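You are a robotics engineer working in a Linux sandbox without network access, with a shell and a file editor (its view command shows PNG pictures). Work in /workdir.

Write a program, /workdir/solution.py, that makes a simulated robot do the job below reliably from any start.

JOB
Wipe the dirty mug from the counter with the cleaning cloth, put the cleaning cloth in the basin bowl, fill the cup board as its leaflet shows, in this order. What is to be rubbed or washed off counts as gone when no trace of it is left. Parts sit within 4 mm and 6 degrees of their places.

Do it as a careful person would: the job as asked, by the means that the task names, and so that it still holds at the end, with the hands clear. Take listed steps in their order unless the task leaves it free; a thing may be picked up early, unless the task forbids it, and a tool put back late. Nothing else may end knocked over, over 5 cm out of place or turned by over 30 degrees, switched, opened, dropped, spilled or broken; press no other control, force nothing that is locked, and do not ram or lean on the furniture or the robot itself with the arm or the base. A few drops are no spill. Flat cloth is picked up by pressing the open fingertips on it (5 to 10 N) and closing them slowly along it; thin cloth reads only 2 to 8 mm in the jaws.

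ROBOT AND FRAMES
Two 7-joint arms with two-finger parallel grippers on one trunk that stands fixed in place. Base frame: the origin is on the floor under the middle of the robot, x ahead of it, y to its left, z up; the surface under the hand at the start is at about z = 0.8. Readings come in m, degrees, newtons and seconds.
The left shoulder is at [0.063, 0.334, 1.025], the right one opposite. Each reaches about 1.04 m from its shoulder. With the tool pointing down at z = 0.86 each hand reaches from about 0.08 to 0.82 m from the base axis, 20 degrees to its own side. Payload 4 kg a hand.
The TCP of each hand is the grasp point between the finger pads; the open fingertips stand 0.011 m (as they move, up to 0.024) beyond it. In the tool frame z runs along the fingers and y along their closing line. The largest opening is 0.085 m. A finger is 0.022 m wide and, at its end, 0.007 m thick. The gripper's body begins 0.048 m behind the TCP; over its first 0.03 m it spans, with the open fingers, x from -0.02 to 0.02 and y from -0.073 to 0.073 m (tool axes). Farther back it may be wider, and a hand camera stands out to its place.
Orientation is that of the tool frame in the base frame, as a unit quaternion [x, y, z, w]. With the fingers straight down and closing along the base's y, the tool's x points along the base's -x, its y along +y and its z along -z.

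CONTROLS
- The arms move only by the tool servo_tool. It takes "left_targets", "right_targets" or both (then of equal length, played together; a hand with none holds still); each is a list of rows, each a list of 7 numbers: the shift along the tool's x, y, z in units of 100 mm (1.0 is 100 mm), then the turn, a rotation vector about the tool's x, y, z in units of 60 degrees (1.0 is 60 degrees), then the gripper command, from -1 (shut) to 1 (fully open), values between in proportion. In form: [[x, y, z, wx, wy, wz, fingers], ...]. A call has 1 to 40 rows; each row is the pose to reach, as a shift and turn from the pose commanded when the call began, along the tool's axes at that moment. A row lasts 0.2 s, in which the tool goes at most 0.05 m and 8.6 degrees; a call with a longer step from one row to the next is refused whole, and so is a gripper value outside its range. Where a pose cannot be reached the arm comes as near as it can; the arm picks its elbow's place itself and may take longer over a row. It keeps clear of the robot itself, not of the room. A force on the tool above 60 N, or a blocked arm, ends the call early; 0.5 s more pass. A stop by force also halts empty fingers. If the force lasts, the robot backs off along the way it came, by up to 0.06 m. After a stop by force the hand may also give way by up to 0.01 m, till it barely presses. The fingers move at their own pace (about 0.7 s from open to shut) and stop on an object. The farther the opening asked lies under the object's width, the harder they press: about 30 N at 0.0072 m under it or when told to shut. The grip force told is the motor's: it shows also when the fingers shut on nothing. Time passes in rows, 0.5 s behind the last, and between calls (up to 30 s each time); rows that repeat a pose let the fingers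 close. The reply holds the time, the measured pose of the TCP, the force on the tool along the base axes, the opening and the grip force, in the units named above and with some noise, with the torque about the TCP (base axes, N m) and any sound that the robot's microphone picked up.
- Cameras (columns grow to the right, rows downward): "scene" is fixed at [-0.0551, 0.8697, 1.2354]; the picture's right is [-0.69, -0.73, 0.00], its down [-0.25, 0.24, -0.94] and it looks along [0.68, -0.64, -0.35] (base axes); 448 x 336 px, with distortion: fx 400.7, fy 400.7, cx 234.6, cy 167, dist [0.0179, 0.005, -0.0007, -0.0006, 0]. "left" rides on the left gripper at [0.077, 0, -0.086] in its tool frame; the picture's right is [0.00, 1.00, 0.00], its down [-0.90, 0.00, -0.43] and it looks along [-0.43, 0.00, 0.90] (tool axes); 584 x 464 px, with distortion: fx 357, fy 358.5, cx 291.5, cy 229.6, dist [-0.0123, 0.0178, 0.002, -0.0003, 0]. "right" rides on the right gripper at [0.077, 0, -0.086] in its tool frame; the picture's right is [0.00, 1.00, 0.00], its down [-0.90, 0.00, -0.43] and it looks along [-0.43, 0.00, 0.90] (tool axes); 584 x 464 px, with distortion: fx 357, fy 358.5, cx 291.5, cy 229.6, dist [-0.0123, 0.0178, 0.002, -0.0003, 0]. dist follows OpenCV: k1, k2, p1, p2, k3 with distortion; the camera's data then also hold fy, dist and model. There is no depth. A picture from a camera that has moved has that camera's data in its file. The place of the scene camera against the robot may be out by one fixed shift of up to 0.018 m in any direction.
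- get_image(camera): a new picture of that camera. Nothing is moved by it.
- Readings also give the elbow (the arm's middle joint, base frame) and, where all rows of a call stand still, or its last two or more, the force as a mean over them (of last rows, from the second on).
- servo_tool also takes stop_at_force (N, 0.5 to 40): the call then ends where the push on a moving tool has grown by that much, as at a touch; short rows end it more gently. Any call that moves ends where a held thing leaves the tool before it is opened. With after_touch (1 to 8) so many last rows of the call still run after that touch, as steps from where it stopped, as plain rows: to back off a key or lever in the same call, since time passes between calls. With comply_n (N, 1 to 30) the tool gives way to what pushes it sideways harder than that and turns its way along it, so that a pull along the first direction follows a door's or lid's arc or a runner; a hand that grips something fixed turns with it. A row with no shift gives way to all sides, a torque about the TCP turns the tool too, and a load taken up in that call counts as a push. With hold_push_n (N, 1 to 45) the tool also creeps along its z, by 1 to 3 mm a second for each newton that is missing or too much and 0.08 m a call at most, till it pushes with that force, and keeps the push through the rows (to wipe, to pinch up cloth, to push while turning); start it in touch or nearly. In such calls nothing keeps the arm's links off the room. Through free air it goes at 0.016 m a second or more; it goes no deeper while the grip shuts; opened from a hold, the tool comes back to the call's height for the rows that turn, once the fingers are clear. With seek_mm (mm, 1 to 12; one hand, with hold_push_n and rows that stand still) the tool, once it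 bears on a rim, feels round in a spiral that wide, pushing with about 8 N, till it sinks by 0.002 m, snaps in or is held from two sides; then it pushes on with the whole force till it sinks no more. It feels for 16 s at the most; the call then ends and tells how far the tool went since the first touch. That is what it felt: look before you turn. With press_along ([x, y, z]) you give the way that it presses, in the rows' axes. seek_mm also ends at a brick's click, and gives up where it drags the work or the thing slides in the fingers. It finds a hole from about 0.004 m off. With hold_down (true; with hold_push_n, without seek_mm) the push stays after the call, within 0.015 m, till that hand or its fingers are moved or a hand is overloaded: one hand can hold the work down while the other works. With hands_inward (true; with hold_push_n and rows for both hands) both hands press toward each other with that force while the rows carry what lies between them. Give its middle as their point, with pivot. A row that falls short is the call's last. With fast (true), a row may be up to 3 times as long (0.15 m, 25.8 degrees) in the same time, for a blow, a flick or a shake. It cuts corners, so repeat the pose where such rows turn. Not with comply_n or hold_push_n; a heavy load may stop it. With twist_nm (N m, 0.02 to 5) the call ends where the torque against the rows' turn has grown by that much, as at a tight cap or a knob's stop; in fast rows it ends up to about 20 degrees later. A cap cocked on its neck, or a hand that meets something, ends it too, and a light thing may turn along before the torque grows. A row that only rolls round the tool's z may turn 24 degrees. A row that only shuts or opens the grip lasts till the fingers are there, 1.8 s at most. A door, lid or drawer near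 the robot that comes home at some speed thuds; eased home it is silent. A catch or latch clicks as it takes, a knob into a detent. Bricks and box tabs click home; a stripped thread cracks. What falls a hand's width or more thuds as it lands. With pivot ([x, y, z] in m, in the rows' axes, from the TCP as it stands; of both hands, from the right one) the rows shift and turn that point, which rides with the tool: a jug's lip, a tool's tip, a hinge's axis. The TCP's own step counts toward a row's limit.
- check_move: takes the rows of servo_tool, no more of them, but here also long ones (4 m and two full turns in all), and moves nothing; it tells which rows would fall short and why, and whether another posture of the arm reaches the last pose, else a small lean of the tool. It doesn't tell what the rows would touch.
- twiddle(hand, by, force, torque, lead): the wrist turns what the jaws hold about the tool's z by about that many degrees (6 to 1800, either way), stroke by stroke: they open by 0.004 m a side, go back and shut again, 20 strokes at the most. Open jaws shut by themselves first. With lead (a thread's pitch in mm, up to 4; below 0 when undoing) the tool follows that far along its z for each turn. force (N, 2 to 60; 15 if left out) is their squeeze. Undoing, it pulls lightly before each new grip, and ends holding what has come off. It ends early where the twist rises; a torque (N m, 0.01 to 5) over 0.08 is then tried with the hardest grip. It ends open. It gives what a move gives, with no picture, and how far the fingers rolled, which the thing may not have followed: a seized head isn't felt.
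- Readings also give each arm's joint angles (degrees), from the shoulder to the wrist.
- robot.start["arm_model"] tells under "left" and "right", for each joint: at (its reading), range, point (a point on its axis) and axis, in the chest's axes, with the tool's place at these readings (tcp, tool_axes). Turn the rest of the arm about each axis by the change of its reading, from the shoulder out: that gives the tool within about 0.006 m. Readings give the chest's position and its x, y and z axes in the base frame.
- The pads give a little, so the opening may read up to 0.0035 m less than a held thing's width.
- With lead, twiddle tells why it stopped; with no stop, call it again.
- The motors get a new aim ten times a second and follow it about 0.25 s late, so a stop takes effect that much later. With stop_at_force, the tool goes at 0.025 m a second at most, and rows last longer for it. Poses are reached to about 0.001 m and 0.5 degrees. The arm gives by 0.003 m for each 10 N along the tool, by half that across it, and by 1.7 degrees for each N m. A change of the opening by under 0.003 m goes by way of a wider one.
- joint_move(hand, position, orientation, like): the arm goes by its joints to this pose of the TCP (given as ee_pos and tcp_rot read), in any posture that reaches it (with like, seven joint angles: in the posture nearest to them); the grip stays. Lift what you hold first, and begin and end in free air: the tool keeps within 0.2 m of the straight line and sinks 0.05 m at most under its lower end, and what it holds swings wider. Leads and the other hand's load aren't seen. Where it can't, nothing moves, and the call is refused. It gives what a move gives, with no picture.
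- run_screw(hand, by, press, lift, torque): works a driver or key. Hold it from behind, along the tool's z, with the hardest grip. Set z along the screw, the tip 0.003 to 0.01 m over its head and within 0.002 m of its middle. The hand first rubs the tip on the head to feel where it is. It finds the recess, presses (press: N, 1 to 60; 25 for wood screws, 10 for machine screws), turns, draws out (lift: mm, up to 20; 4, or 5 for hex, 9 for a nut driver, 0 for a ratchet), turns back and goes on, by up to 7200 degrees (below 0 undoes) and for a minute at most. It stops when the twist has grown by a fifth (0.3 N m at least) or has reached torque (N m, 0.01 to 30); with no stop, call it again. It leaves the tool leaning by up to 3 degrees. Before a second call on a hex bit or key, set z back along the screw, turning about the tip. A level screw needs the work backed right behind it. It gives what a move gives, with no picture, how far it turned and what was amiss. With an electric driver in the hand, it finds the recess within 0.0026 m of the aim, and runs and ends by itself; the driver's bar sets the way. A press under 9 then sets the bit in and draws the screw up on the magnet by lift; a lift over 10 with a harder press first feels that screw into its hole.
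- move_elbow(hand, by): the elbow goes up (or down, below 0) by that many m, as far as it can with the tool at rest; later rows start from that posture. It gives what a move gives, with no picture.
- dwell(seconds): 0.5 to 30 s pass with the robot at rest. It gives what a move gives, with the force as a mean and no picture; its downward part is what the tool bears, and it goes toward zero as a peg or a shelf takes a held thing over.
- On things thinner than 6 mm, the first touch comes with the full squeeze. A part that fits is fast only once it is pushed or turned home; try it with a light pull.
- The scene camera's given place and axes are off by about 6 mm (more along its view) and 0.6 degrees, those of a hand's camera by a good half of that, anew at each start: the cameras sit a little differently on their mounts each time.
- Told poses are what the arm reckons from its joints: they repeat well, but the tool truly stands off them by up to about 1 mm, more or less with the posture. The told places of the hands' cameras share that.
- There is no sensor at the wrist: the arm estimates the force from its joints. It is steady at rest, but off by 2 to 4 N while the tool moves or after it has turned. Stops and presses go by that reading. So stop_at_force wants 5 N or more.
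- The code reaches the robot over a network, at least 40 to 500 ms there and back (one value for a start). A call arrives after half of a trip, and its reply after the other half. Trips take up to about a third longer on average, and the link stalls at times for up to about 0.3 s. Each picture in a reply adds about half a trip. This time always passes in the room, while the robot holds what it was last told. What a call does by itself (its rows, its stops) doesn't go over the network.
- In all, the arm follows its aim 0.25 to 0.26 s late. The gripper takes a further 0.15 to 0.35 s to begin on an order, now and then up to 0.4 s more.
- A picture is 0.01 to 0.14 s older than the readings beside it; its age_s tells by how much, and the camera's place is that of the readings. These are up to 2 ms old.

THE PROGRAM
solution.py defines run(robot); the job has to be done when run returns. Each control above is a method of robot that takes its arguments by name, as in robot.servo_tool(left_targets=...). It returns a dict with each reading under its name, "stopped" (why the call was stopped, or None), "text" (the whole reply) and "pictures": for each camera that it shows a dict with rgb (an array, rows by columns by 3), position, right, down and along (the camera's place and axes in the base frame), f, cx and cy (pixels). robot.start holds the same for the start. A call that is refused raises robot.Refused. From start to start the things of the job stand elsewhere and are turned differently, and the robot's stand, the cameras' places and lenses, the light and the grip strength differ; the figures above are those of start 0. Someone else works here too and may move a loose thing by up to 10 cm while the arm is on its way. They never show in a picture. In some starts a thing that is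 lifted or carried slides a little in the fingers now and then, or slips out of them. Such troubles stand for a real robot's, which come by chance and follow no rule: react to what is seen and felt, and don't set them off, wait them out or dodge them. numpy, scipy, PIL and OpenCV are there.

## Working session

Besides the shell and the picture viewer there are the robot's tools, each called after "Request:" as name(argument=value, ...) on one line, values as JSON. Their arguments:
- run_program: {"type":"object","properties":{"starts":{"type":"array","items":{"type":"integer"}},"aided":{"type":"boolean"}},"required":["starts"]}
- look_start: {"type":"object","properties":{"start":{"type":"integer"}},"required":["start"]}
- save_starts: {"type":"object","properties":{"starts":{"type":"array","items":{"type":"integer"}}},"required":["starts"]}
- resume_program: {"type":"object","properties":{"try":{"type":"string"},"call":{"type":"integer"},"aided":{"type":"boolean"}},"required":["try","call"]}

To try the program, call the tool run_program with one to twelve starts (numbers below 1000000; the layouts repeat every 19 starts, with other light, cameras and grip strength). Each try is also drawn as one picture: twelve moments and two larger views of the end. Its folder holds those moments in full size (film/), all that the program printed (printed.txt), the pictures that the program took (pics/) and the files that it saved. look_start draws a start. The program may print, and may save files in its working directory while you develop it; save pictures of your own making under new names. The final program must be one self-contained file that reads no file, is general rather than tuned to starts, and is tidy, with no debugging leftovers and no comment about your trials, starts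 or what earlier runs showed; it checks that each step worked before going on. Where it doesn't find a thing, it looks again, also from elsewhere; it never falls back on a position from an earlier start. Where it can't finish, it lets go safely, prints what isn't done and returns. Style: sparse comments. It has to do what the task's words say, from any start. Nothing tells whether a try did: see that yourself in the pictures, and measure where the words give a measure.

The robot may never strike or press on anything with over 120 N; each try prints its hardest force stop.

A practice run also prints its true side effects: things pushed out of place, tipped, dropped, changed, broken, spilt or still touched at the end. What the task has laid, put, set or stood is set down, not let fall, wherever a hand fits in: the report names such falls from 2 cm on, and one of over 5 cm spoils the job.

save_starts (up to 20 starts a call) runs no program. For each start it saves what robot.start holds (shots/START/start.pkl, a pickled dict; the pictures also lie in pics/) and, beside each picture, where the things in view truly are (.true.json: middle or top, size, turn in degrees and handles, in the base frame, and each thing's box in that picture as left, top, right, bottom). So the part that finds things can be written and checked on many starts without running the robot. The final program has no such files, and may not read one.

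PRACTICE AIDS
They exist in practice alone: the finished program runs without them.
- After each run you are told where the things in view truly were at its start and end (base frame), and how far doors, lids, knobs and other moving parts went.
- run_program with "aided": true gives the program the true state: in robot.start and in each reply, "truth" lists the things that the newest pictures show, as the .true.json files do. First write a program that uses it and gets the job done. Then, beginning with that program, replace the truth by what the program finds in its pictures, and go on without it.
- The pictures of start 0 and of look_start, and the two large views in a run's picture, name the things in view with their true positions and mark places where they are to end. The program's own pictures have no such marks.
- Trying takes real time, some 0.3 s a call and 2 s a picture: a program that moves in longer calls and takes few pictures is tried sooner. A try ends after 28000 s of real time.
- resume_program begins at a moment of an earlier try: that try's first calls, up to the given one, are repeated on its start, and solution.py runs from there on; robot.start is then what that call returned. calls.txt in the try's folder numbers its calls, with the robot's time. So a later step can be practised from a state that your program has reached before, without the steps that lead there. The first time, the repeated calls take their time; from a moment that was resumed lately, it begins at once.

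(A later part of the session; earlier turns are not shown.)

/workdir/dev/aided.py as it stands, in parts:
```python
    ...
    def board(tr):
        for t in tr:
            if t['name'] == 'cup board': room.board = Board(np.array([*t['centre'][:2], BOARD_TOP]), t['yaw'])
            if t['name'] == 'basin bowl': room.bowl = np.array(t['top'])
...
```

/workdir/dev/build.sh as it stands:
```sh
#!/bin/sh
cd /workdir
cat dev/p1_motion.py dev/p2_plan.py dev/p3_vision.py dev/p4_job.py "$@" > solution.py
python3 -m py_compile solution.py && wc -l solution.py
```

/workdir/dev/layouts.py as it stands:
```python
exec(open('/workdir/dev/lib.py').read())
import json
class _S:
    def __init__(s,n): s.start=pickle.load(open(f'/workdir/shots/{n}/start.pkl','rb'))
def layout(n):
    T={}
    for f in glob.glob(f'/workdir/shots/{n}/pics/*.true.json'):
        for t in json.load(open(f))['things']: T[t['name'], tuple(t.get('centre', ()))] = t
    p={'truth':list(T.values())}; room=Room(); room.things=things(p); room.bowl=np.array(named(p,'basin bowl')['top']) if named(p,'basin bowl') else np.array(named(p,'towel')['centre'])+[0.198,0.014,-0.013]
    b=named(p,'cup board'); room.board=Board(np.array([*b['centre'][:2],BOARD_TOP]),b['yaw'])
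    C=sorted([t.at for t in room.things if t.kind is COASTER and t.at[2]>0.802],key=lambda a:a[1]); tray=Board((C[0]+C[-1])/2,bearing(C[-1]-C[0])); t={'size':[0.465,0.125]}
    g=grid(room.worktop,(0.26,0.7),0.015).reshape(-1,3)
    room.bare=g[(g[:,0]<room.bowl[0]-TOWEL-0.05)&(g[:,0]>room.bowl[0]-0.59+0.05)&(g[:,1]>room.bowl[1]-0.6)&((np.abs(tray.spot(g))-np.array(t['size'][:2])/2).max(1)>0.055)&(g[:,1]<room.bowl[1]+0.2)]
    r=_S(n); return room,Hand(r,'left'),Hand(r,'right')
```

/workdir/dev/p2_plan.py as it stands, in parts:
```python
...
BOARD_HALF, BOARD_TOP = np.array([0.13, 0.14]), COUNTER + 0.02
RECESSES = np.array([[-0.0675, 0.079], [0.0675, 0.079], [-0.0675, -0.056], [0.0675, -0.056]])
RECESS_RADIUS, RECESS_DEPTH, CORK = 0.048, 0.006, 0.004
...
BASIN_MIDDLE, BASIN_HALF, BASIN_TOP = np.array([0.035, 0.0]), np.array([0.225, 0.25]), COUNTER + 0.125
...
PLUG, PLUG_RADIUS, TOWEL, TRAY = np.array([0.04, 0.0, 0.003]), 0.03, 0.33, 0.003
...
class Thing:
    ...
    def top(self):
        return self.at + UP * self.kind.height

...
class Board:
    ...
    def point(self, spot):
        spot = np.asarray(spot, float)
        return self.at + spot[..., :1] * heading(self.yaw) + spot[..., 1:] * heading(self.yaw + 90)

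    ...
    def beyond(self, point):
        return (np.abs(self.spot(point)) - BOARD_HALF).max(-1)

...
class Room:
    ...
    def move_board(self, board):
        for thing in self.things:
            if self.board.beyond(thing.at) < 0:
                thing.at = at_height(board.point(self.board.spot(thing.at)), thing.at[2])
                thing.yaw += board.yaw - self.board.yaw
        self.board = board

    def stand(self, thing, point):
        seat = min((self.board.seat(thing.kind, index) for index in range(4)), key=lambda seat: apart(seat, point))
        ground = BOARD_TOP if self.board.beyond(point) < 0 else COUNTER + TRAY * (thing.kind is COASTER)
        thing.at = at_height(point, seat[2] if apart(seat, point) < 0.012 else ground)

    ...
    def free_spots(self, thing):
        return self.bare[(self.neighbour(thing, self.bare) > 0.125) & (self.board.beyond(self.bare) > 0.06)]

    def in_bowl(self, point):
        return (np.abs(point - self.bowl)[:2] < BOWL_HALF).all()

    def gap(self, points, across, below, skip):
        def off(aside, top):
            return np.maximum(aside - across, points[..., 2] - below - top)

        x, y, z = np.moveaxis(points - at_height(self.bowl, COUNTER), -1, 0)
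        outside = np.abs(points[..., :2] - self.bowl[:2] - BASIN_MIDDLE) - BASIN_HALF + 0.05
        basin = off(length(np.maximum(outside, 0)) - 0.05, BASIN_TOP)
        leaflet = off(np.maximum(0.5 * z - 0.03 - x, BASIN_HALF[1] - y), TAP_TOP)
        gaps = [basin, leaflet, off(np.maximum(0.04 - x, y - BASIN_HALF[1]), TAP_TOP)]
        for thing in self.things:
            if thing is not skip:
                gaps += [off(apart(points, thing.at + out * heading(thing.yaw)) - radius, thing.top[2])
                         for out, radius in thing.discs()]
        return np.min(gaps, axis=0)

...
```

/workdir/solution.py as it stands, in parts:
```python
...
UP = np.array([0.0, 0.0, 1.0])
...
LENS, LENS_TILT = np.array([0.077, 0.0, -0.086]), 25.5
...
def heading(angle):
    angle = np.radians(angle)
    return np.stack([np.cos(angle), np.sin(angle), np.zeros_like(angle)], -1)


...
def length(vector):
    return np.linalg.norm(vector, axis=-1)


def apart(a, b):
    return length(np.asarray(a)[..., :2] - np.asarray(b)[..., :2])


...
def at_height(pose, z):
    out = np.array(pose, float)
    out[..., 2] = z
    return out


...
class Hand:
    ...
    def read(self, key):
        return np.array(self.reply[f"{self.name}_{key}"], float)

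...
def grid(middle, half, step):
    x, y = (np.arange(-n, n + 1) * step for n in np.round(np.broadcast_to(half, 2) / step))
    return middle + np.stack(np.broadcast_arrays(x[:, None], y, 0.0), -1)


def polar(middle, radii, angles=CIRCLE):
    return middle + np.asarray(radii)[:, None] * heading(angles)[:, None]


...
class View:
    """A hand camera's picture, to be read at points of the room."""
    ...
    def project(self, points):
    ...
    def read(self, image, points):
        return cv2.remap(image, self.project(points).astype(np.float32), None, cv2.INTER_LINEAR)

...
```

```bash
cd /workdir && grep -A30 Traceback runs/011_start5/printed.txt | cut -c1-150 | tail -8
cat > dev/fake.py <<'E'
"""kinematic stand-in with a flat-shaded camera, for dry runs: fake.py layout[:trouble,...] ..."""
exec(open('/workdir/dev/layouts.py').read())
import runpy, os
Rot = Rotation
class Fake:
    class Refused(Exception): pass
    def __init__(s, n, troubles):
        s.room, _, _ = layout(n); s.rng = np.random.default_rng(n); s.troubles = troubles
        s.start = pickle.load(open(f'/workdir/shots/{n}/start.pkl','rb')); s.cam = s.start['pictures']; s.start['pictures'] = {}
        s.s = dict(s.start); s.s['text'] = ''; s.held = {}; s.cloth = s.room.bowl+[-0.11,-0.382,-0.013]; s.dirt = 1.0; s.lifts = 0
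        s.tray = np.array([t.at for t in s.room.things if t.kind is COASTER and t.at[2] > 0.802]); s.board0 = s.room.board.at
    def get_image(s, camera):
        R = Rot.from_quat(s.s[camera+'_tcp_rot']); pic = dict(s.cam[camera]); room = s.room; a = np.radians(25.5)
        pic.update(position=s.s[camera+'_ee_pos']+R.apply(LENS), right=R.apply([0,1,0]), down=R.apply([-np.cos(a),0,-np.sin(a)]), along=R.apply([-np.sin(a),0,np.cos(a)]))
        v = View(pic, np.array([.002,-.002,.003,.004,-.003,.005]), []); im = np.full(v.rgb.shape, (40,40,40), np.uint8)
        def fill(P, c):
            P = np.array(P).reshape(-1,3); loc = (P-v.lens)@v.frame.T; P = P[loc[:,2] > 0.02]
            if len(P) > 2: cv2.fillConvexPoly(im, cv2.convexHull((v.project(P)*16).astype(np.int32)), [int(x) for x in c], cv2.LINE_AA, 4)
        b = at_height(room.bowl, .8)
        fill(grid(b-[0.2,0,0],(0.39,0.7),0.01), (130,110,75)); fill(grid(room.bowl+[.035,0,0],(.22,.25),.01), (150,125,85)); fill(polar(room.bowl+PLUG,[.03]), (30,30,30))
        B = room.board; fill(B.point(grid(np.zeros(3),BOARD_HALF,.01)[...,:2]), (110,70,25))
        for r in RECESSES: fill(polar(B.point(r),[.048]), (90,55,20))
        for t in sorted(room.things, key=lambda t: (t.kind is not COASTER, -apart(t.at, v.lens))):
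            k = t.kind; c = np.array({COASTER:(70,60,45),GREY_MUG:(40,36,28),CREAM_MUG:(150,125,85),SMOKED_GLASS:(100,85,58),CLEAR_GLASS:(145,122,84)}[k])
            if k.handle: fill([t.at+o*heading(t.yaw)+w*heading(t.yaw+90)+UP*z for o,z in ((.04,.07),(.083,.06)) for w in (-.006,.006)], c)
            fill([polar(t.at,[k.floor]),polar(t.top,[k.radius])], c*0.95); fill(polar(t.top,[k.radius]), c*1.1)
            fill(polar(t.top,[k.radius-k.wall]), (2+16*s.dirt,2+6*s.dirt,2) if k is GREY_MUG else c*0.85)
            if apart(t.at, v.lens) < 0.1 or not k.handle: fill(polar(t.at+UP*CORK,[k.floor]), c*1.05)
        g = np.random.default_rng(1); fill(polar(s.cloth,[.065]), (75,60,40))
        for i in range(150):
            p = s.cloth+heading(g.uniform(0,360))*.06*g.uniform()**.5; fill(p+g.normal(size=(3,3))*[.008,.008,0], np.array((75,60,40))*g.uniform(.7,1.2))
        pic['rgb'] = np.clip(cv2.GaussianBlur(im.astype(np.float32),(0,0),.8)+s.rng.normal(size=im.shape)*1.2,0,255).astype(np.uint8)
        return dict(pictures={camera: pic}, stopped=None)
    def joint_move(s, hand, position, orientation, like):
        s.s[hand+'_ee_pos'] = position; s.s[hand+'_tcp_rot'] = orientation; s.s[hand+'_joint angles'] = like; s.s['t'] += 6; s.s['stopped'] = None; return dict(s.s)
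    def trouble(s, name):
        if name in s.troubles: s.troubles.remove(name); print('!!!! TROUBLE', name); return True
    def servo_tool(s, **kw):
        room = s.room; s.s['stopped'] = None
        for h in ('left','right'):
            rows = kw.get(h+'_targets')
            if not rows: continue
            a = np.array([[0]*7]+rows); assert len(rows) <= 40 and np.abs(a[:,6]).max() <= 1
            r = Rot.from_rotvec(a[:,3:6]*60, degrees=True); d = (r[:-1].inv()*r[1:]).as_rotvec(degrees=True); st = length(np.diff(a[:,:3],axis=0))
            assert st.max() <= 0.5 and (length(d) <= np.where((st < 1e-6) & (length(d[:,:2]) < 1e-3), 24, 8.6)).all(), (st, d)
            t = s.held.get(h); n = len(rows); slip = False
            if t is not None and st.sum() > 0.5:
                s.lifts += 1
                if s.trouble(f'slip{s.lifts}'): n = n//2; slip = True; s.s['stopped'] = 'slip'
            p0 = np.array(s.s[h+'_ee_pos']); R0 = Rot.from_quat(s.s[h+'_tcp_rot']); p = p0+R0.apply(a[n,:3]/10); R = R0*r[n]
            s.s[h+'_ee_pos'] = p.round(4).tolist(); s.s[h+'_tcp_rot'] = R.as_quat().tolist(); g = (a[-1,6]+1)*0.0425; s.s['t'] += 0.2*n+0.8
            tip = p+R.apply([0,0,.01]); w = 0.0002
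            if t == 'cloth': s.cloth = p-UP*.05; s.dirt = max(0, s.dirt-(p[2] < .87)*length(d).sum()/3000); w = .01
            elif t == 'board': room.move_board(Board(room.board.at+(p-p0)*[1,1,0], room.board.yaw)); w = .044
            elif t == 'handle': w = .0124
            elif t: dR = R*R0.inv(); t.at = p+dR.apply(t.at-p0); t.yaw += dR.as_euler('ZXY',degrees=True)[0]; w = .005
            if t is not None and (g > w or slip):
                if t == 'cloth': s.cloth = at_height(s.cloth, .843 if room.in_bowl(s.cloth) else .815)
                elif isinstance(t, Thing): z = t.at[2]; room.stand(t, t.at); print('---- released', t.kind.name, 'drop', round(z-t.at[2],4))
                s.held[h] = None; w = .0002
            elif t is None and g < .035:
                c = [c for c in room.things if abs(apart(tip,c.at)-c.kind.radius) < .01 and c.top[2]-.03 < tip[2] < c.top[2]+.01]
                if g > .02: s.held[h] = 'board' if p[2] < .835 and room.board.beyond(p) < 0 else None; w = .044*bool(s.held[h])
                elif apart(p, s.cloth) < .03 and p[2] < .88 and h == 'right': s.held[h] = 'cloth'; w = .01
                elif c: s.held[h] = c[0]; w = .005
                elif any(apart(p, c.at+.075*heading(c.yaw)) < .01 and p[2] < .87 for c in room.cups): s.held[h] = 'handle'; w = .0124
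            s.s[h+'_finger_gap'] = round(max(g, w),4)
            for c in room.things:
                if length(c.top-p) < .08 and s.trouble(c.kind.name.split()[0]):
                    f = room.free_spots(c); f = f[(apart(f,c.at) < .1) & (apart(f,c.at) > .04)]
                    if len(f): c.at = f[s.rng.integers(len(f))]
            if length(room.board.at-p) < .12 and s.trouble('board'): room.move_board(Board(room.board.at+[.02,.06,0], room.board.yaw+8))
            if length(room.board.at-p) < .15 and isinstance(t, Thing) and t.kind.handle and s.trouble('late'): room.move_board(Board(room.board.at+[.02,.06,0], room.board.yaw+8))
            if length(s.cloth-p) < .1 and s.trouble('cloth'): s.cloth = s.cloth+[-.02,-.08,0]
        return dict(s.s)
os.makedirs('/tmp/fake', exist_ok=True); os.chdir('/tmp/fake')
for n in sys.argv[1:]:
    print('=====', n); n, _, tr = n.partition(':'); f = Fake(int(n), tr.split(',')); runpy.run_path('/workdir/solution.py')['run'](f); B = f.room.board
    print('END time', round(f.s['t']), 'dirt', f.dirt, 'cloth', f.room.in_bowl(f.cloth), 'board', round(apart(B.at, f.board0),3), 'off', [round(min(apart(t.at, B.point(r)) for r in RECESSES)*1000,1) for t in f.room.things], 'left over', f.troubles)
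E
python3 - <<'E'
s=open('/workdir/dev/p2_plan.py').read()
s=s.replace("        x, y, z = np.moveaxis(points","        if self.bowl is None:\n            return points[..., 2] - below - BASIN_TOP\n        x, y, z = np.moveaxis(points")
open('/workdir/dev/p2_plan.py','w').write(s)
E
dev/build.sh dev/logger.py; time python3 dev/fake.py 11 > /tmp/fake.txt; grep -v "^#" /tmp/fake.txt | cut -c1-170 | tail -40
```

```text
  File "solution.py", line 306, in gap
    x, y, z = np.moveaxis(points - at_height(self.bowl, COUNTER), -1, 0)
                                   ~~~~~~~~~^^^^^^^^^^^^^^^^^^^^
  File "solution.py", line 60, in at_height
    out[..., 2] = z
    ~~~^^^^^^^^
IndexError: too many indices for array: array is 0-dimensional, but 1 were indexed

1219 solution.py
DBG   neighbour smoked glass 0.13765620917449964 0.13123325
DBG   neighbour clear glass 0.0020000000000000018 0.201556
DBG 0.6539844
DBG locate grey mug [ 0.7063 -0.2815  0.8   ] 0.34662455 0.17
DBG locate grey mug [ 0.7247 -0.3151  0.8   ] 0.35160536 0.17
DBG locate grey mug [ 0.7306 -0.3254  0.8   ] 0.44383514 0.17
DBG   neighbour smoked glass 0.05244247012084301 0.20846018
DBG 0.07803794
DBG locate cream mug [ 0.4108 -0.1546  0.8   ] 0.6720349 0.17
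DBG   neighbour smoked glass 0.04772178451710739 0.19973145
DBG   neighbour clear glass 0.0020000000000000018 0.22781323
DBG carry cream mug right 2.170718476675028 [  0.4518  -0.1363   0.882  114.       0.      -2.    ] [  0.3709  -0.1754   0.882  -62.5      0.      -2.    ] 0.048000000000
DBG   prepinch 0.003617337369665378 0.49695405
---- released grey mug drop 0.0005
DBG locate cream mug [ 0.4079 -0.1536  0.8   ] 0.7089252 0.17
DBG   neighbour smoked glass 0.14529903508764017 0.092847146
DBG   neighbour clear glass 0.1361332404422692 0.14439893
DBG cloth [ 0.8013 -0.3537  0.815 ] 0.0014329357
DBG cloth [ 0.8013 -0.3537  0.815 ] 0.0014221149
DBG cloth [ 0.6981 -0.3869  0.815 ] 0.006424669
DBG cloth [ 0.8    -0.3528  0.815 ] 0.013783764
Trouble: the cleaning cloth is not to be seen
DBG cloth [ 0.7962 -0.3582  0.815 ] 0.00039445632
DBG cloth [ 0.7964 -0.358   0.815 ] 0.00038061896
DBG cloth [ 0.699  -0.3873  0.815 ] 0.0065862793
DBG cloth [ 0.7988 -0.3539  0.815 ] 0.014757188
Trouble: the cleaning cloth is not to be seen
DBG cloth [ 0.7961 -0.3584  0.815 ] 0.00038041873
DBG cloth [ 0.7965 -0.358   0.815 ] 0.00038472936
DBG cloth [ 0.6994 -0.3874  0.815 ] 0.0066326535
DBG cloth [ 0.7986 -0.3541  0.815 ] 0.014621565
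Trouble: the cleaning cloth is not to be seen
DBG cloth [ 0.7967 -0.3579  0.815 ] 0.0003826758
DBG cloth [ 0.7962 -0.3583  0.815 ] 0.00038605602
DBG cloth [ 0.6989 -0.3872  0.815 ] 0.006539204
DBG cloth [ 0.7987 -0.354   0.815 ] 0.014884844
Trouble: the cleaning cloth is not to be seen
Giving up, as the cleaning cloth is not to be seen. Not done: wipe the dirty mug; put the cleaning cloth in the basin bowl; fill the cup board; take the hands clear.
wall 31                                                                                                                                                                   
END time 285 dirt 1.0 cloth False board 0.0 off [534.4, 279.3, 421.5, 240.8, 225.0, 731.5, 228.0, 689.4] left over ['']
real	0m31.585s
user	0m31.420s
sys	0m0.741s
```

```bash
cd /workdir && ls dev runs | head -100 && wc -l dev/p*.py
```

```text
dev:
aided.py
base.py
build.sh
collect.py
data.py
fake.py
kin.py
layouts.py
lib.py
logger.py
mont.py
p1_motion.py
p2_plan.py
p3_vision.py
p4_job.py
plan_test.py
vis0.py

runs:
002_start1
003_start0
004_start16
005_start16
006_start1
006_start14
006_start3
006_start4
007_start16
008_start111
008_start130
008_start149
008_start16
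008_start35
008_start54
008_start73
008_start92
009_start1
009_start13
009_start14
009_start3
009_start4
009_start6
009_start7
009_start9
010_start16
010_start19
010_start21
010_start24
010_start27
010_start29
010_start30
010_start31
010_start33
010_start34
010_start36
010_start37
011_start11
011_start16
011_start5
  186 dev/p1_motion.py
  311 dev/p2_plan.py
  310 dev/p3_vision.py
  380 dev/p4_job.py
   31 dev/plan_test.py
 1218 total
```

```bash
cd /workdir && cat dev/p1_motion.py dev/p2_plan.py
```

```text
"""Wipe the dirty mug, lay the cloth in the basin and fill the cup board.

A pose is [x, y, z, yaw, tilt, cant]: the TCP, the bearing of the hand's camera side, the lean of
the fingers toward that side and their lean along the closing line.
"""
from dataclasses import dataclass
from functools import cached_property

import cv2
import numpy as np
from scipy import ndimage
from scipy.optimize import least_squares
from scipy.spatial.transform import Rotation

COUNTER = 0.8
UP = np.array([0.0, 0.0, 1.0])
OPEN = 0.085
FINGERTIP = 0.024
WRIST, UPPER_ARM, FOREARM = 0.31, 0.421, 0.314
LENS, LENS_TILT = np.array([0.077, 0.0, -0.086]), 25.5


class Failed(Exception):
    pass


def wrap(angle):
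    return (angle + 180.0) % 360.0 - 180.0


def heading(angle):
    angle = np.radians(angle)
    return np.stack([np.cos(angle), np.sin(angle), np.zeros_like(angle)], -1)


def bearing(vector):
    return np.degrees(np.arctan2(vector[..., 1], vector[..., 0]))


def length(vector):
    return np.linalg.norm(vector, axis=-1)


def apart(a, b):
    return length(np.asarray(a)[..., :2] - np.asarray(b)[..., :2])


def pose_at(point, yaw, tilt=0.0, cant=0.0):
    return np.array([*point, yaw, tilt, cant], float)


def shifted(pose, shift):
    out = np.array(pose, float)
    out[..., :3] += shift
    return out


def at_height(pose, z):
    out = np.array(pose, float)
    out[..., 2] = z
    return out


def axes(pose):
    angles = pose[..., [3, 5, 4]] * [1, 1, -1]
    return Rotation.from_euler("ZXY", angles, degrees=True).as_matrix() * [1, -1, -1]


def lens_at(point, yaw, tilt):
    pose = pose_at(point, yaw, tilt)
    return shifted(pose, -axes(pose) @ LENS)


def between(a, b, step, turn=8.2):
    count = int(np.ceil(max(length((b - a)[:3]) / step, length((b - a)[3:]) / turn, 1)))
    return np.linspace(a, b, count + 1)[1:]


class Hand:
    def __init__(self, robot, name):
        self.robot, self.name, self.reply = robot, name, robot.start
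        self.side = 1 if name == "left" else -1
        shoulder = robot.start["arm_model"][name]["point"][1]
        self.shoulder = robot.start["chest position"] + shoulder @ np.array(robot.start["chest axes"])
        self.home = pose_at([0.45, 0.58 * self.side, 1.12], 20 * self.side, 15)
        self.aim = self.measured()
        self.opening = OPEN
        self.mount = np.zeros(6)

    def read(self, key):
        return np.array(self.reply[f"{self.name}_{key}"], float)

    @property
    def gap(self):
        return float(self.read("finger_gap"))

    @property
    def holds(self):
        return self.opening == 0 and self.gap > 0.0012

    def measured(self):
        turned = Rotation.from_quat(self.read("tcp_rot")).as_matrix() * [1, -1, -1]
        yaw, cant, tilt = Rotation.from_matrix(turned).as_euler("ZXY", degrees=True)
        return self.unwound(pose_at(self.read("ee_pos"), yaw, -tilt, cant))

    def outward(self, point):
        return bearing(np.asarray(point)[..., :2] - self.shoulder[:2])

    def unwound(self, pose):
        """The same pose with its yaw within half a turn of the arm's own bearing."""
        out, ahead = np.array(pose, float), self.outward(pose)
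        out[..., 3] = ahead + wrap(out[..., 3] - ahead)
        return out

    def strain(self, pose):
        """0 for an easy pose, up to a few near the arm's limits, infinite beyond them."""
        fingers = axes(pose)[..., 2]
        wrist = pose[..., :3] - WRIST * fingers - self.shoulder
        span, ahead = length(wrist), bearing(wrist)
        bend = np.arccos(np.clip((span ** 2 + FOREARM ** 2 - UPPER_ARM ** 2) / (2 * span * FOREARM), -1, 1))
        slope = (np.arcsin(wrist[..., 2] / span) - bend)[..., None]
        forearm = heading(ahead) * np.cos(slope) + UP * np.sin(slope)
        flex = np.degrees(np.arccos(np.clip((forearm * fingers).sum(-1), -1, 1)))
        twist = np.abs(wrap(pose[..., 3] - ahead))
        parts = np.maximum([(span - 0.66) / 0.062, (0.33 - span) / 0.065, (flex - 100) / 14, (twist - 90) / 65], 0)
        return np.where(parts.max(0) > 1, np.inf, (parts ** 2).sum(0))

    def path(self, ways, step=0.045, turn=8.2):
        """Poses with their openings; a way is a pose to go to or, as a number, an opening from there on."""
        pose, opening, path = self.aim, self.opening, []
        for way, following in zip(ways, [*ways[1:], 0.0]):
            if np.ndim(way):
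                path += [(p, opening) for p in between(pose, self.unwound(way), step, turn)]
                pose = path[-1][0]
            else:
                opening = way
                if not np.ndim(following):
                    path.append((pose, opening))
        return path

    def move(self, *ways, step=0.045, turn=8.2, **options):
        """Follows the ways and tells whether the hand got to their end."""
        path = self.path(ways, step, turn)
        while path:
            count = 1
            while count < min(40, len(path)) and length((path[count][0] - self.aim)[3:]) < 170:
                count += 1
            part, path = path[:count], path[count:]
            frame = axes(self.aim)
            rows = [[*(pose - self.aim)[:3] @ frame * 10,
                     *Rotation.from_matrix(frame.T @ axes(pose)).as_rotvec(degrees=True) / 60,
                     2 * opening / OPEN - 1] for pose, opening in part]
            self.reply = self.robot.servo_tool(**{f"{self.name}_targets": np.array(rows).tolist()}, **options)
            goal, self.opening = part[-1]
            if not self.settle(goal, "hold_push_n" in options):
                return False
        return True

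    def go(self, *ways, **options):
        if not self.move(*ways, **options):
            raise Failed(f"the {self.name} hand stopped short ({self.reply['stopped'] or 'out of reach'})")

    def settle(self, goal, crept=False):
        here = self.measured()
        here[3] = goal[3] + wrap(here[3] - goal[3]) if abs(wrap(here[3] - goal[3])) < 30 else here[3]
        there = length((here - goal)[:3]) < 0.012 and length((here - goal)[3:]) < 6
        self.aim = goal if there and not crept and not self.reply["stopped"] else here
        return (there or crept) and not self.reply["stopped"]

    def grip(self, opening):
        self.move(opening)
        return self.gap

    def unfold(self, pose):
        """Goes to a pose in free air with the elbow up and the wrist in the middle of its range."""
        ahead = self.outward(pose)
        posture = [-self.side * ahead, 0, 0, 100, 0, 55, self.side * wrap(ahead - pose[3])]
        try:
            self.reply = self.robot.joint_move(
                hand=self.name, position=pose[:3].tolist(), like=[float(angle) for angle in posture],
                orientation=Rotation.from_matrix(axes(pose)).as_quat().tolist())
            return self.settle(self.unwound(pose))
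        except self.robot.Refused:
            wound = self.outward(self.aim) - self.side * self.read("joint angles")[6]
            self.aim[3] = wound + wrap(self.aim[3] - wound)
            return self.move(pose)


@dataclass(frozen=True)
class Kind:
    name: str
    radius: float
    floor: float
    height: float
    wall: float
    cant: float
    bite: float
    clarity: float
    handle: float = 0.0


COASTER = Kind("coaster", 0.046, 0.043, 0.017, 0.0017, 0.0, 0.0105, 0.36)
CREAM_MUG = Kind("cream mug", 0.0465, 0.0345, 0.088, 0.0035, -2.0, 0.03, 0.28, 0.084)
GREY_MUG = Kind("grey mug", 0.0453, 0.0335, 0.087, 0.0035, -0.5, 0.03, 0.28, 0.083)
CLEAR_GLASS = Kind("clear glass", 0.0373, 0.0285, 0.085, 0.0018, 4.5, 0.03, 0.21)
SMOKED_GLASS = Kind("smoked glass", 0.0394, 0.0315, 0.087, 0.0018, 4.0, 0.03, 0.25)
MUGS, GLASSES = (GREY_MUG, CREAM_MUG), (SMOKED_GLASS, CLEAR_GLASS)  # the darker one first
HANDLE_BAR = np.array([[0.053, 0.07], [0.057, 0.07], [0.061, 0.069], [0.065, 0.067], [0.069, 0.064], [0.073, 0.06]])

BOARD_HALF, BOARD_TOP = np.array([0.13, 0.14]), COUNTER + 0.02
RECESSES = np.array([[-0.0675, 0.079], [0.0675, 0.079], [-0.0675, -0.056], [0.0675, -0.056]])
RECESS_RADIUS, RECESS_DEPTH, CORK = 0.048, 0.006, 0.004
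LABELS = (CREAM_MUG, GREY_MUG, CLEAR_GLASS, SMOKED_GLASS)
BASIN_MIDDLE, BASIN_HALF, BASIN_TOP = np.array([0.035, 0.0]), np.array([0.225, 0.25]), COUNTER + 0.125
BOWL_FLOOR, BOWL_HALF, TAP_TOP = COUNTER + 0.028, np.array([0.07, 0.17]), COUNTER + 0.33
PLUG, PLUG_RADIUS, TOWEL, TRAY = np.array([0.04, 0.0, 0.003]), 0.03, 0.33, 0.003
PINCH_OPENING, CLOSE, WIPE_HEIGHT = 0.03, 0.17, 0.062
CLOTH_MIDDLE, CLOTH_CLEAR = COUNTER + 0.015, COUNTER + 0.29

# Balls in the tool frame, as x, y, z and radius.
HAND_BALLS = np.array(
    [[0, side * y, z, r] for side in (1, -1) for y, z, r in
     ((0.017, 0.012, 0.013), (0.022, -0.008, 0.014), (0.032, -0.03, 0.018), (0.047, -0.06, 0.022))]
    + [[0, 0, -z, 0.047] for z in (0.1, 0.15, 0.2, 0.25, 0.31)]
    + [[0.08, y, -0.1, 0.028] for y in (-0.015, 0.015)])


@dataclass(eq=False)
class Thing:
    kind: Kind
    at: np.ndarray
    yaw: float = 0.0

    @property
    def top(self):
        return self.at + UP * self.kind.height

    def discs(self):
        """Its outline from above, as distance along the handle and radius."""
        reach = self.kind.handle
        return [(0.0, self.kind.radius)] + [(reach - back, 0.008) for back in (0.008, 0.022) if reach]


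@dataclass
class Board:
    at: np.ndarray
    yaw: float

    def point(self, spot):
        spot = np.asarray(spot, float)
        return self.at + spot[..., :1] * heading(self.yaw) + spot[..., 1:] * heading(self.yaw + 90)

    def spot(self, point):
        return (point - self.at) @ heading(self.yaw + np.array([0.0, 90.0])).T

    def beyond(self, point):
        return (np.abs(self.spot(point)) - BOARD_HALF).max(-1)

    def seat(self, kind, index):
        return self.point(RECESSES[index]) + UP * (CORK * (kind is not COASTER) - RECESS_DEPTH)


class Room:
    """What stands where, and how far a hand or a carried thing keeps off it."""

    def __init__(self):
        self.things, self.bare = [], None
        self.bowl = self.board = self.cloth = None

    @property
    def cups(self):
        return [thing for thing in self.things if thing.kind is not COASTER]

    @property
    def worktop(self):
        """The middle of the counter in front of the basin."""
        return np.array([self.bowl[0] - 0.39, self.bowl[1], COUNTER])

    def move_board(self, board):
        for thing in self.things:
            if self.board.beyond(thing.at) < 0:
                thing.at = at_height(board.point(self.board.spot(thing.at)), thing.at[2])
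                thing.yaw += board.yaw - self.board.yaw
        self.board = board

    def stand(self, thing, point):
        seat = min((self.board.seat(thing.kind, index) for index in range(4)), key=lambda seat: apart(seat, point))
        ground = BOARD_TOP if self.board.beyond(point) < 0 else COUNTER + TRAY * (thing.kind is COASTER)
        thing.at = at_height(point, seat[2] if apart(seat, point) < 0.012 else ground)

    def neighbour(self, thing, points):
        """How far it is from each point to the nearest other thing."""
        return np.min([apart(points, other.at) + 0.03 * (other.kind is COASTER)
                       for other in self.things if other is not thing], axis=0)

    def free_spots(self, thing):
        return self.bare[(self.neighbour(thing, self.bare) > 0.125) & (self.board.beyond(self.bare) > 0.06)]

    def in_bowl(self, point):
        return (np.abs(point - self.bowl)[:2] < BOWL_HALF).all()

    def gap(self, points, across, below, skip):
        def off(aside, top):
            return np.maximum(aside - across, points[..., 2] - below - top)

        if self.bowl is None:
            return points[..., 2] - below - BASIN_TOP
        x, y, z = np.moveaxis(points - at_height(self.bowl, COUNTER), -1, 0)
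        outside = np.abs(points[..., :2] - self.bowl[:2] - BASIN_MIDDLE) - BASIN_HALF + 0.05
        basin = off(length(np.maximum(outside, 0)) - 0.05, BASIN_TOP)
        leaflet = off(np.maximum(0.5 * z - 0.03 - x, BASIN_HALF[1] - y), TAP_TOP)
        gaps = [basin, leaflet, off(np.maximum(0.04 - x, y - BASIN_HALF[1]), TAP_TOP)]
        for thing in self.things:
            if thing is not skip:
                gaps += [off(apart(points, thing.at + out * heading(thing.yaw)) - radius, thing.top[2])
                         for out, radius in thing.discs()]
        return np.min(gaps, axis=0)

    def hand_gap(self, poses, skip=None):
        points = poses[..., None, :3] + HAND_BALLS[:, :3] @ np.swapaxes(axes(poses), -1, -2)
        return self.gap(points, HAND_BALLS[:, 3], HAND_BALLS[:, 3], skip).min(-1)

    def thing_gap(self, thing, feet, yaws):
        return np.min([self.gap(feet + out * heading(yaws), radius, 0.0, thing)
                       for out, radius in thing.discs()], axis=0)


def pinch_pose(kind, foot, yaw, side, tilt):
    """The pose that pinches the rim, with the thing's middle to the left (side 1) or right of the hand."""
    yaw = np.asarray(yaw, float)
    pose = np.zeros(yaw.shape + (6,))
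    pose[..., 3], pose[..., 4], pose[..., 5] = yaw, tilt, side * kind.cant
    depth = kind.bite / 2
    radius = kind.radius - kind.wall / 2 - depth * np.tan(np.radians(kind.cant))
    corner = 0.011 * abs(np.sin(np.radians(tilt)))
    contact = foot + UP * (kind.height - depth + corner) - side * radius * heading(yaw + 90)
    pose[..., :3] = contact - axes(pose)[..., 2] * (FINGERTIP - depth)
    return pose


@dataclass
class Plan:
    cost: float
    hand: Hand
    take: np.ndarray
    put: np.ndarray
    route: np.ndarray = None


def pinch_costs(room, hand, thing, foot, yaws, side, tilt):
    poses = pinch_pose(thing.kind, foot, yaws, side, tilt)
    gap = room.hand_gap(poses, thing)
    cost = hand.strain(poses) + hand.strain(shifted(poses, UP * 0.05))
    return poses, cost + np.where(gap < 0.002, np.inf, 3 * np.maximum(1 - gap / 0.025, 0) ** 2)


def plan_carry(room, hand, thing, foot, yaw, extra=0.0, start=None):
    """The easiest rim pinch that takes a thing to a place, or None."""
    start, kind, best = start or thing, thing.kind, None
    yaws = start.yaw + np.arange(0.0, 360.0, 7.5)
    for side in (1, -1):
        for tilt in (0, 8, 14, 20, 27):
            takes, take_cost = pinch_costs(room, hand, thing, start.at, yaws, side, tilt)
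            puts, put_cost = pinch_costs(room, hand, thing, foot, yaws + yaw - start.yaw, side, tilt)
            takes, puts = hand.unwound(takes), hand.unwound(puts)
            take_cost += np.abs(takes[:, 3] - hand.outward(start.at)) / 400
            cost = take_cost[:, None] + put_cost + np.abs(takes[:, 3:4] - puts[:, 3]) / 300
            cost += extra + tilt / 15 + 2 * (kind is COASTER and tilt > 15)
            if kind.handle:
                off_handle = np.abs(wrap(yaws - side * 90 - start.yaw)) > 40
                cost[~np.diag(off_handle)] = np.inf
            i, j = np.unravel_index(cost.argmin(), cost.shape)
            if cost[i, j] < (best.cost if best else np.inf):
                best = Plan(cost[i, j], hand, takes[i], puts[j])
    return best


def carried(thing, take, poses):
    """Where a thing that was pinched at `take` is, and how it is turned, with the hand at these poses."""
    arm, turned = thing.at - take[:3], poses[..., 3] - take[3]
    return poses[..., :3] + UP * arm[2] + length(arm[:2]) * heading(bearing(arm) + turned), wrap(thing.yaw + turned)


def plan_route(room, thing, plan):
    """Poses that carry a thing round the others, as low and as straight as can be, or None."""
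    start, end = (np.hstack([carried(thing, plan.take, pose)[0], pose[3:]]) for pose in (plan.take, plan.put))
    detours = np.vstack([np.zeros(3), *(out * heading(np.arange(0.0, 360.0, 22.5)) for out in (0.06, 0.13, 0.21))])

    def stretch(a, b):
        feet = at_height(between(a, b, 0.01, 2.7), COUNTER + height)
        return shifted(feet, feet[:, :3] - carried(thing, plan.take, feet)[0])

    def passes(a, b):
        poses = stretch(a, b)
        feet, yaws = carried(thing, plan.take, poses)
        gap = np.minimum(room.thing_gap(thing, feet, yaws), room.hand_gap(poses, thing))
        away = [apart(feet, tip) + np.abs(poses[:, 3] - tip[3]) / 1000 for tip in (start, end)]
        needed = np.minimum(margin, 0.25 * np.minimum(*away) - 0.002)
        return (gap > needed).all() and np.isfinite(plan.hand.strain(poses)).all()

    for height, margin in ((0.048, 0.015), (0.048, 0.006), (0.11, 0.012), (0.135, 0.005)):
        outs, ins = ([via for via in (shifted(tip, d) for d in detours) if passes(tip, via)] for tip in (start, end))
        pairs = [(a, b) for a in outs for b in ins]
        for a, b in sorted(pairs, key=lambda p: apart(start, p[0]) + 0.9 * apart(*p) + apart(p[1], end))[:600]:
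            if passes(a, b):
                legs = zip([start, start, a, b], [start, a, b, end])
                return np.vstack([stretch(*leg)[::-3][::-1] for leg in legs])
    return None


def easiest(room, thing, plans):
    """The easiest of these plans for which there is a route, or None."""
    for plan in sorted(filter(None, plans), key=lambda plan: plan.cost)[:6]:
        plan.route = plan_route(room, thing, plan)
        if plan.route is not None:
            return plan
    return None


def plan_leg(room, left, right, thing, foot, yaw):
    """The next carry toward a place that the left hand reaches: straight there, or to a better start."""
    direct = easiest(room, thing, [plan_carry(room, left, thing, foot, yaw)])
    if direct and (direct.cost < 3 or room.board.beyond(thing.at) < 0):
        return direct
    plans, spots = [direct], room.free_spots(thing)
    handy = (left.shoulder + right.shoulder) / 2 + [0.4, -0.08, 0.0]
    for spot in spots[np.argsort(apart(spots, handy) - np.minimum(room.neighbour(thing, spots), 0.17))][:9:4]:
        for turned in np.arange(0.0, 360.0, 30.0) if thing.kind.handle else [thing.yaw]:
            onward = plan_carry(room, left, thing, foot, yaw, start=Thing(thing.kind, spot, turned))
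            if onward:
                plans += [plan_carry(room, hand, thing, spot, turned, onward.cost + 2) for hand in (left, right)]
    return easiest(room, thing, plans)


def handle_poses(foot, yaw):
    """Over a mug's handle and on it, with the hand and its camera leaning away from the mug."""
    pose = np.zeros(np.shape(foot)[:-1] + (6,))
    pose[..., :3], pose[..., 3:] = foot + 0.075 * heading(yaw) + 0.062 * UP, [yaw, -30, 0]
    return shifted(pose, -0.06 * axes(pose)[..., 2]), pose


def wiping_cost(room, left, right, mug, feet, yaw):
    """How awkward it is to hold a mug there with the left hand while the right one works in it."""
    over, hold = handle_poses(feet, yaw)
    gap = room.hand_gap(hold, mug)
    inside = np.concatenate([feet + UP * WIPE_HEIGHT, np.zeros_like(feet)], -1)
    cost = left.strain(over) + left.strain(hold) + right.strain(inside) + right.strain(at_height(inside, CLOTH_CLEAR))
    cost += 3 * np.maximum(1 - gap / 0.03, 0) + 40 * np.maximum(0.16 - room.neighbour(mug, feet), 0)
    return cost + np.where((gap < 0.01) | (wrap(yaw) < 35), np.inf, abs(wrap(yaw - 100)) / 45)


def plan_wiping_place(room, left, right, mug):
    spots, yaws = np.vstack([mug.at, room.free_spots(mug)]), np.arange(45.0, 101.0, 5.0)
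    costs = np.array([wiping_cost(room, left, right, mug, spots, yaw) + 4 * apart(spots, mug.at) for yaw in yaws])
    best = zip(*np.unravel_index(np.argsort(costs, axis=None)[:24:2], costs.shape))
    return easiest(room, mug, [plan_carry(room, hand, mug, spots[j], yaws[i], 2 * costs[i, j])
                               for i, j in best for hand in (left, right)])


def handle_gaps(room, board, turn=0.0):
    """How far the mugs' handles would keep off the basin and the leaflet."""
    bare = Room()
    bare.bowl = room.bowl
    return [bare.thing_gap(Thing(kind, board.at), board.seat(kind, index), board.yaw + turn)
            for index, kind in enumerate(LABELS) if kind.handle]


def plan_slide(room, hand, slid):
    """The least shift of the board that makes room for the handles and keeps it near its place."""
    shifts = np.mgrid[-0.02:0.001:0.004, 0:0.046:0.001, 0:1].reshape(3, -1).T
    board = Board(room.board.at + shifts, room.board.yaw)
    farthest = np.max([apart(board.point(recess), hand.shoulder) for recess in RECESSES], axis=0)
    cost = 100 * np.maximum(0.009 - np.min(handle_gaps(room, board), axis=0), 0)
    cost += 3 * np.maximum(farthest - 0.73, 0) + length(shifts) + 1000 * (length(shifts + slid) > 0.045)
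    return shifts[cost.argmin()]


def plan_look(room, hand, point, height, turn=0.0, handle=None):
    """A pose with the camera right over a point, or as nearly so as the arm allows."""
    ahead = hand.outward(point)
    options = np.array([(back, swing, tilt) for back in (0.0, -0.04, 0.04, 0.08, 0.14)
                        for swing in range(-75, 76, 25) for tilt in (4, 11, 18, 25, 33, 42)])
    poses = np.array([lens_at(point + UP * height - back * heading(ahead), ahead + turn + swing, tilt)
                      for back, swing, tilt in options])
    cost = hand.strain(poses) + np.abs(options - [0, 0, 20]) @ [100, 1 / 120, 1 / 25]
    cost += 50 * (room.hand_gap(poses) < 0.025)
    if handle is not None:
        cost += 2 * (np.abs(np.abs(wrap(handle - poses[:, 3])) - 125) < 30)
    return poses[cost.argmin()] if cost.min() < 50 else None


def plan_reach(room, hand, point, tilt):
    """An easy pose at a point, with the fingers closing across the counter."""
    options = np.array([(yaw, lean) for yaw in range(-60, 61, 15) for lean in range(0, 66, 5)])
    poses = np.array([pose_at(point, yaw, lean) for yaw, lean in options])
    cost = hand.strain(poses) + np.abs(options - [0, tilt]) @ [1 / 60, 1 / 40] + 5 * (room.hand_gap(poses) < 0.025)
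    return poses[cost.argmin()]
```

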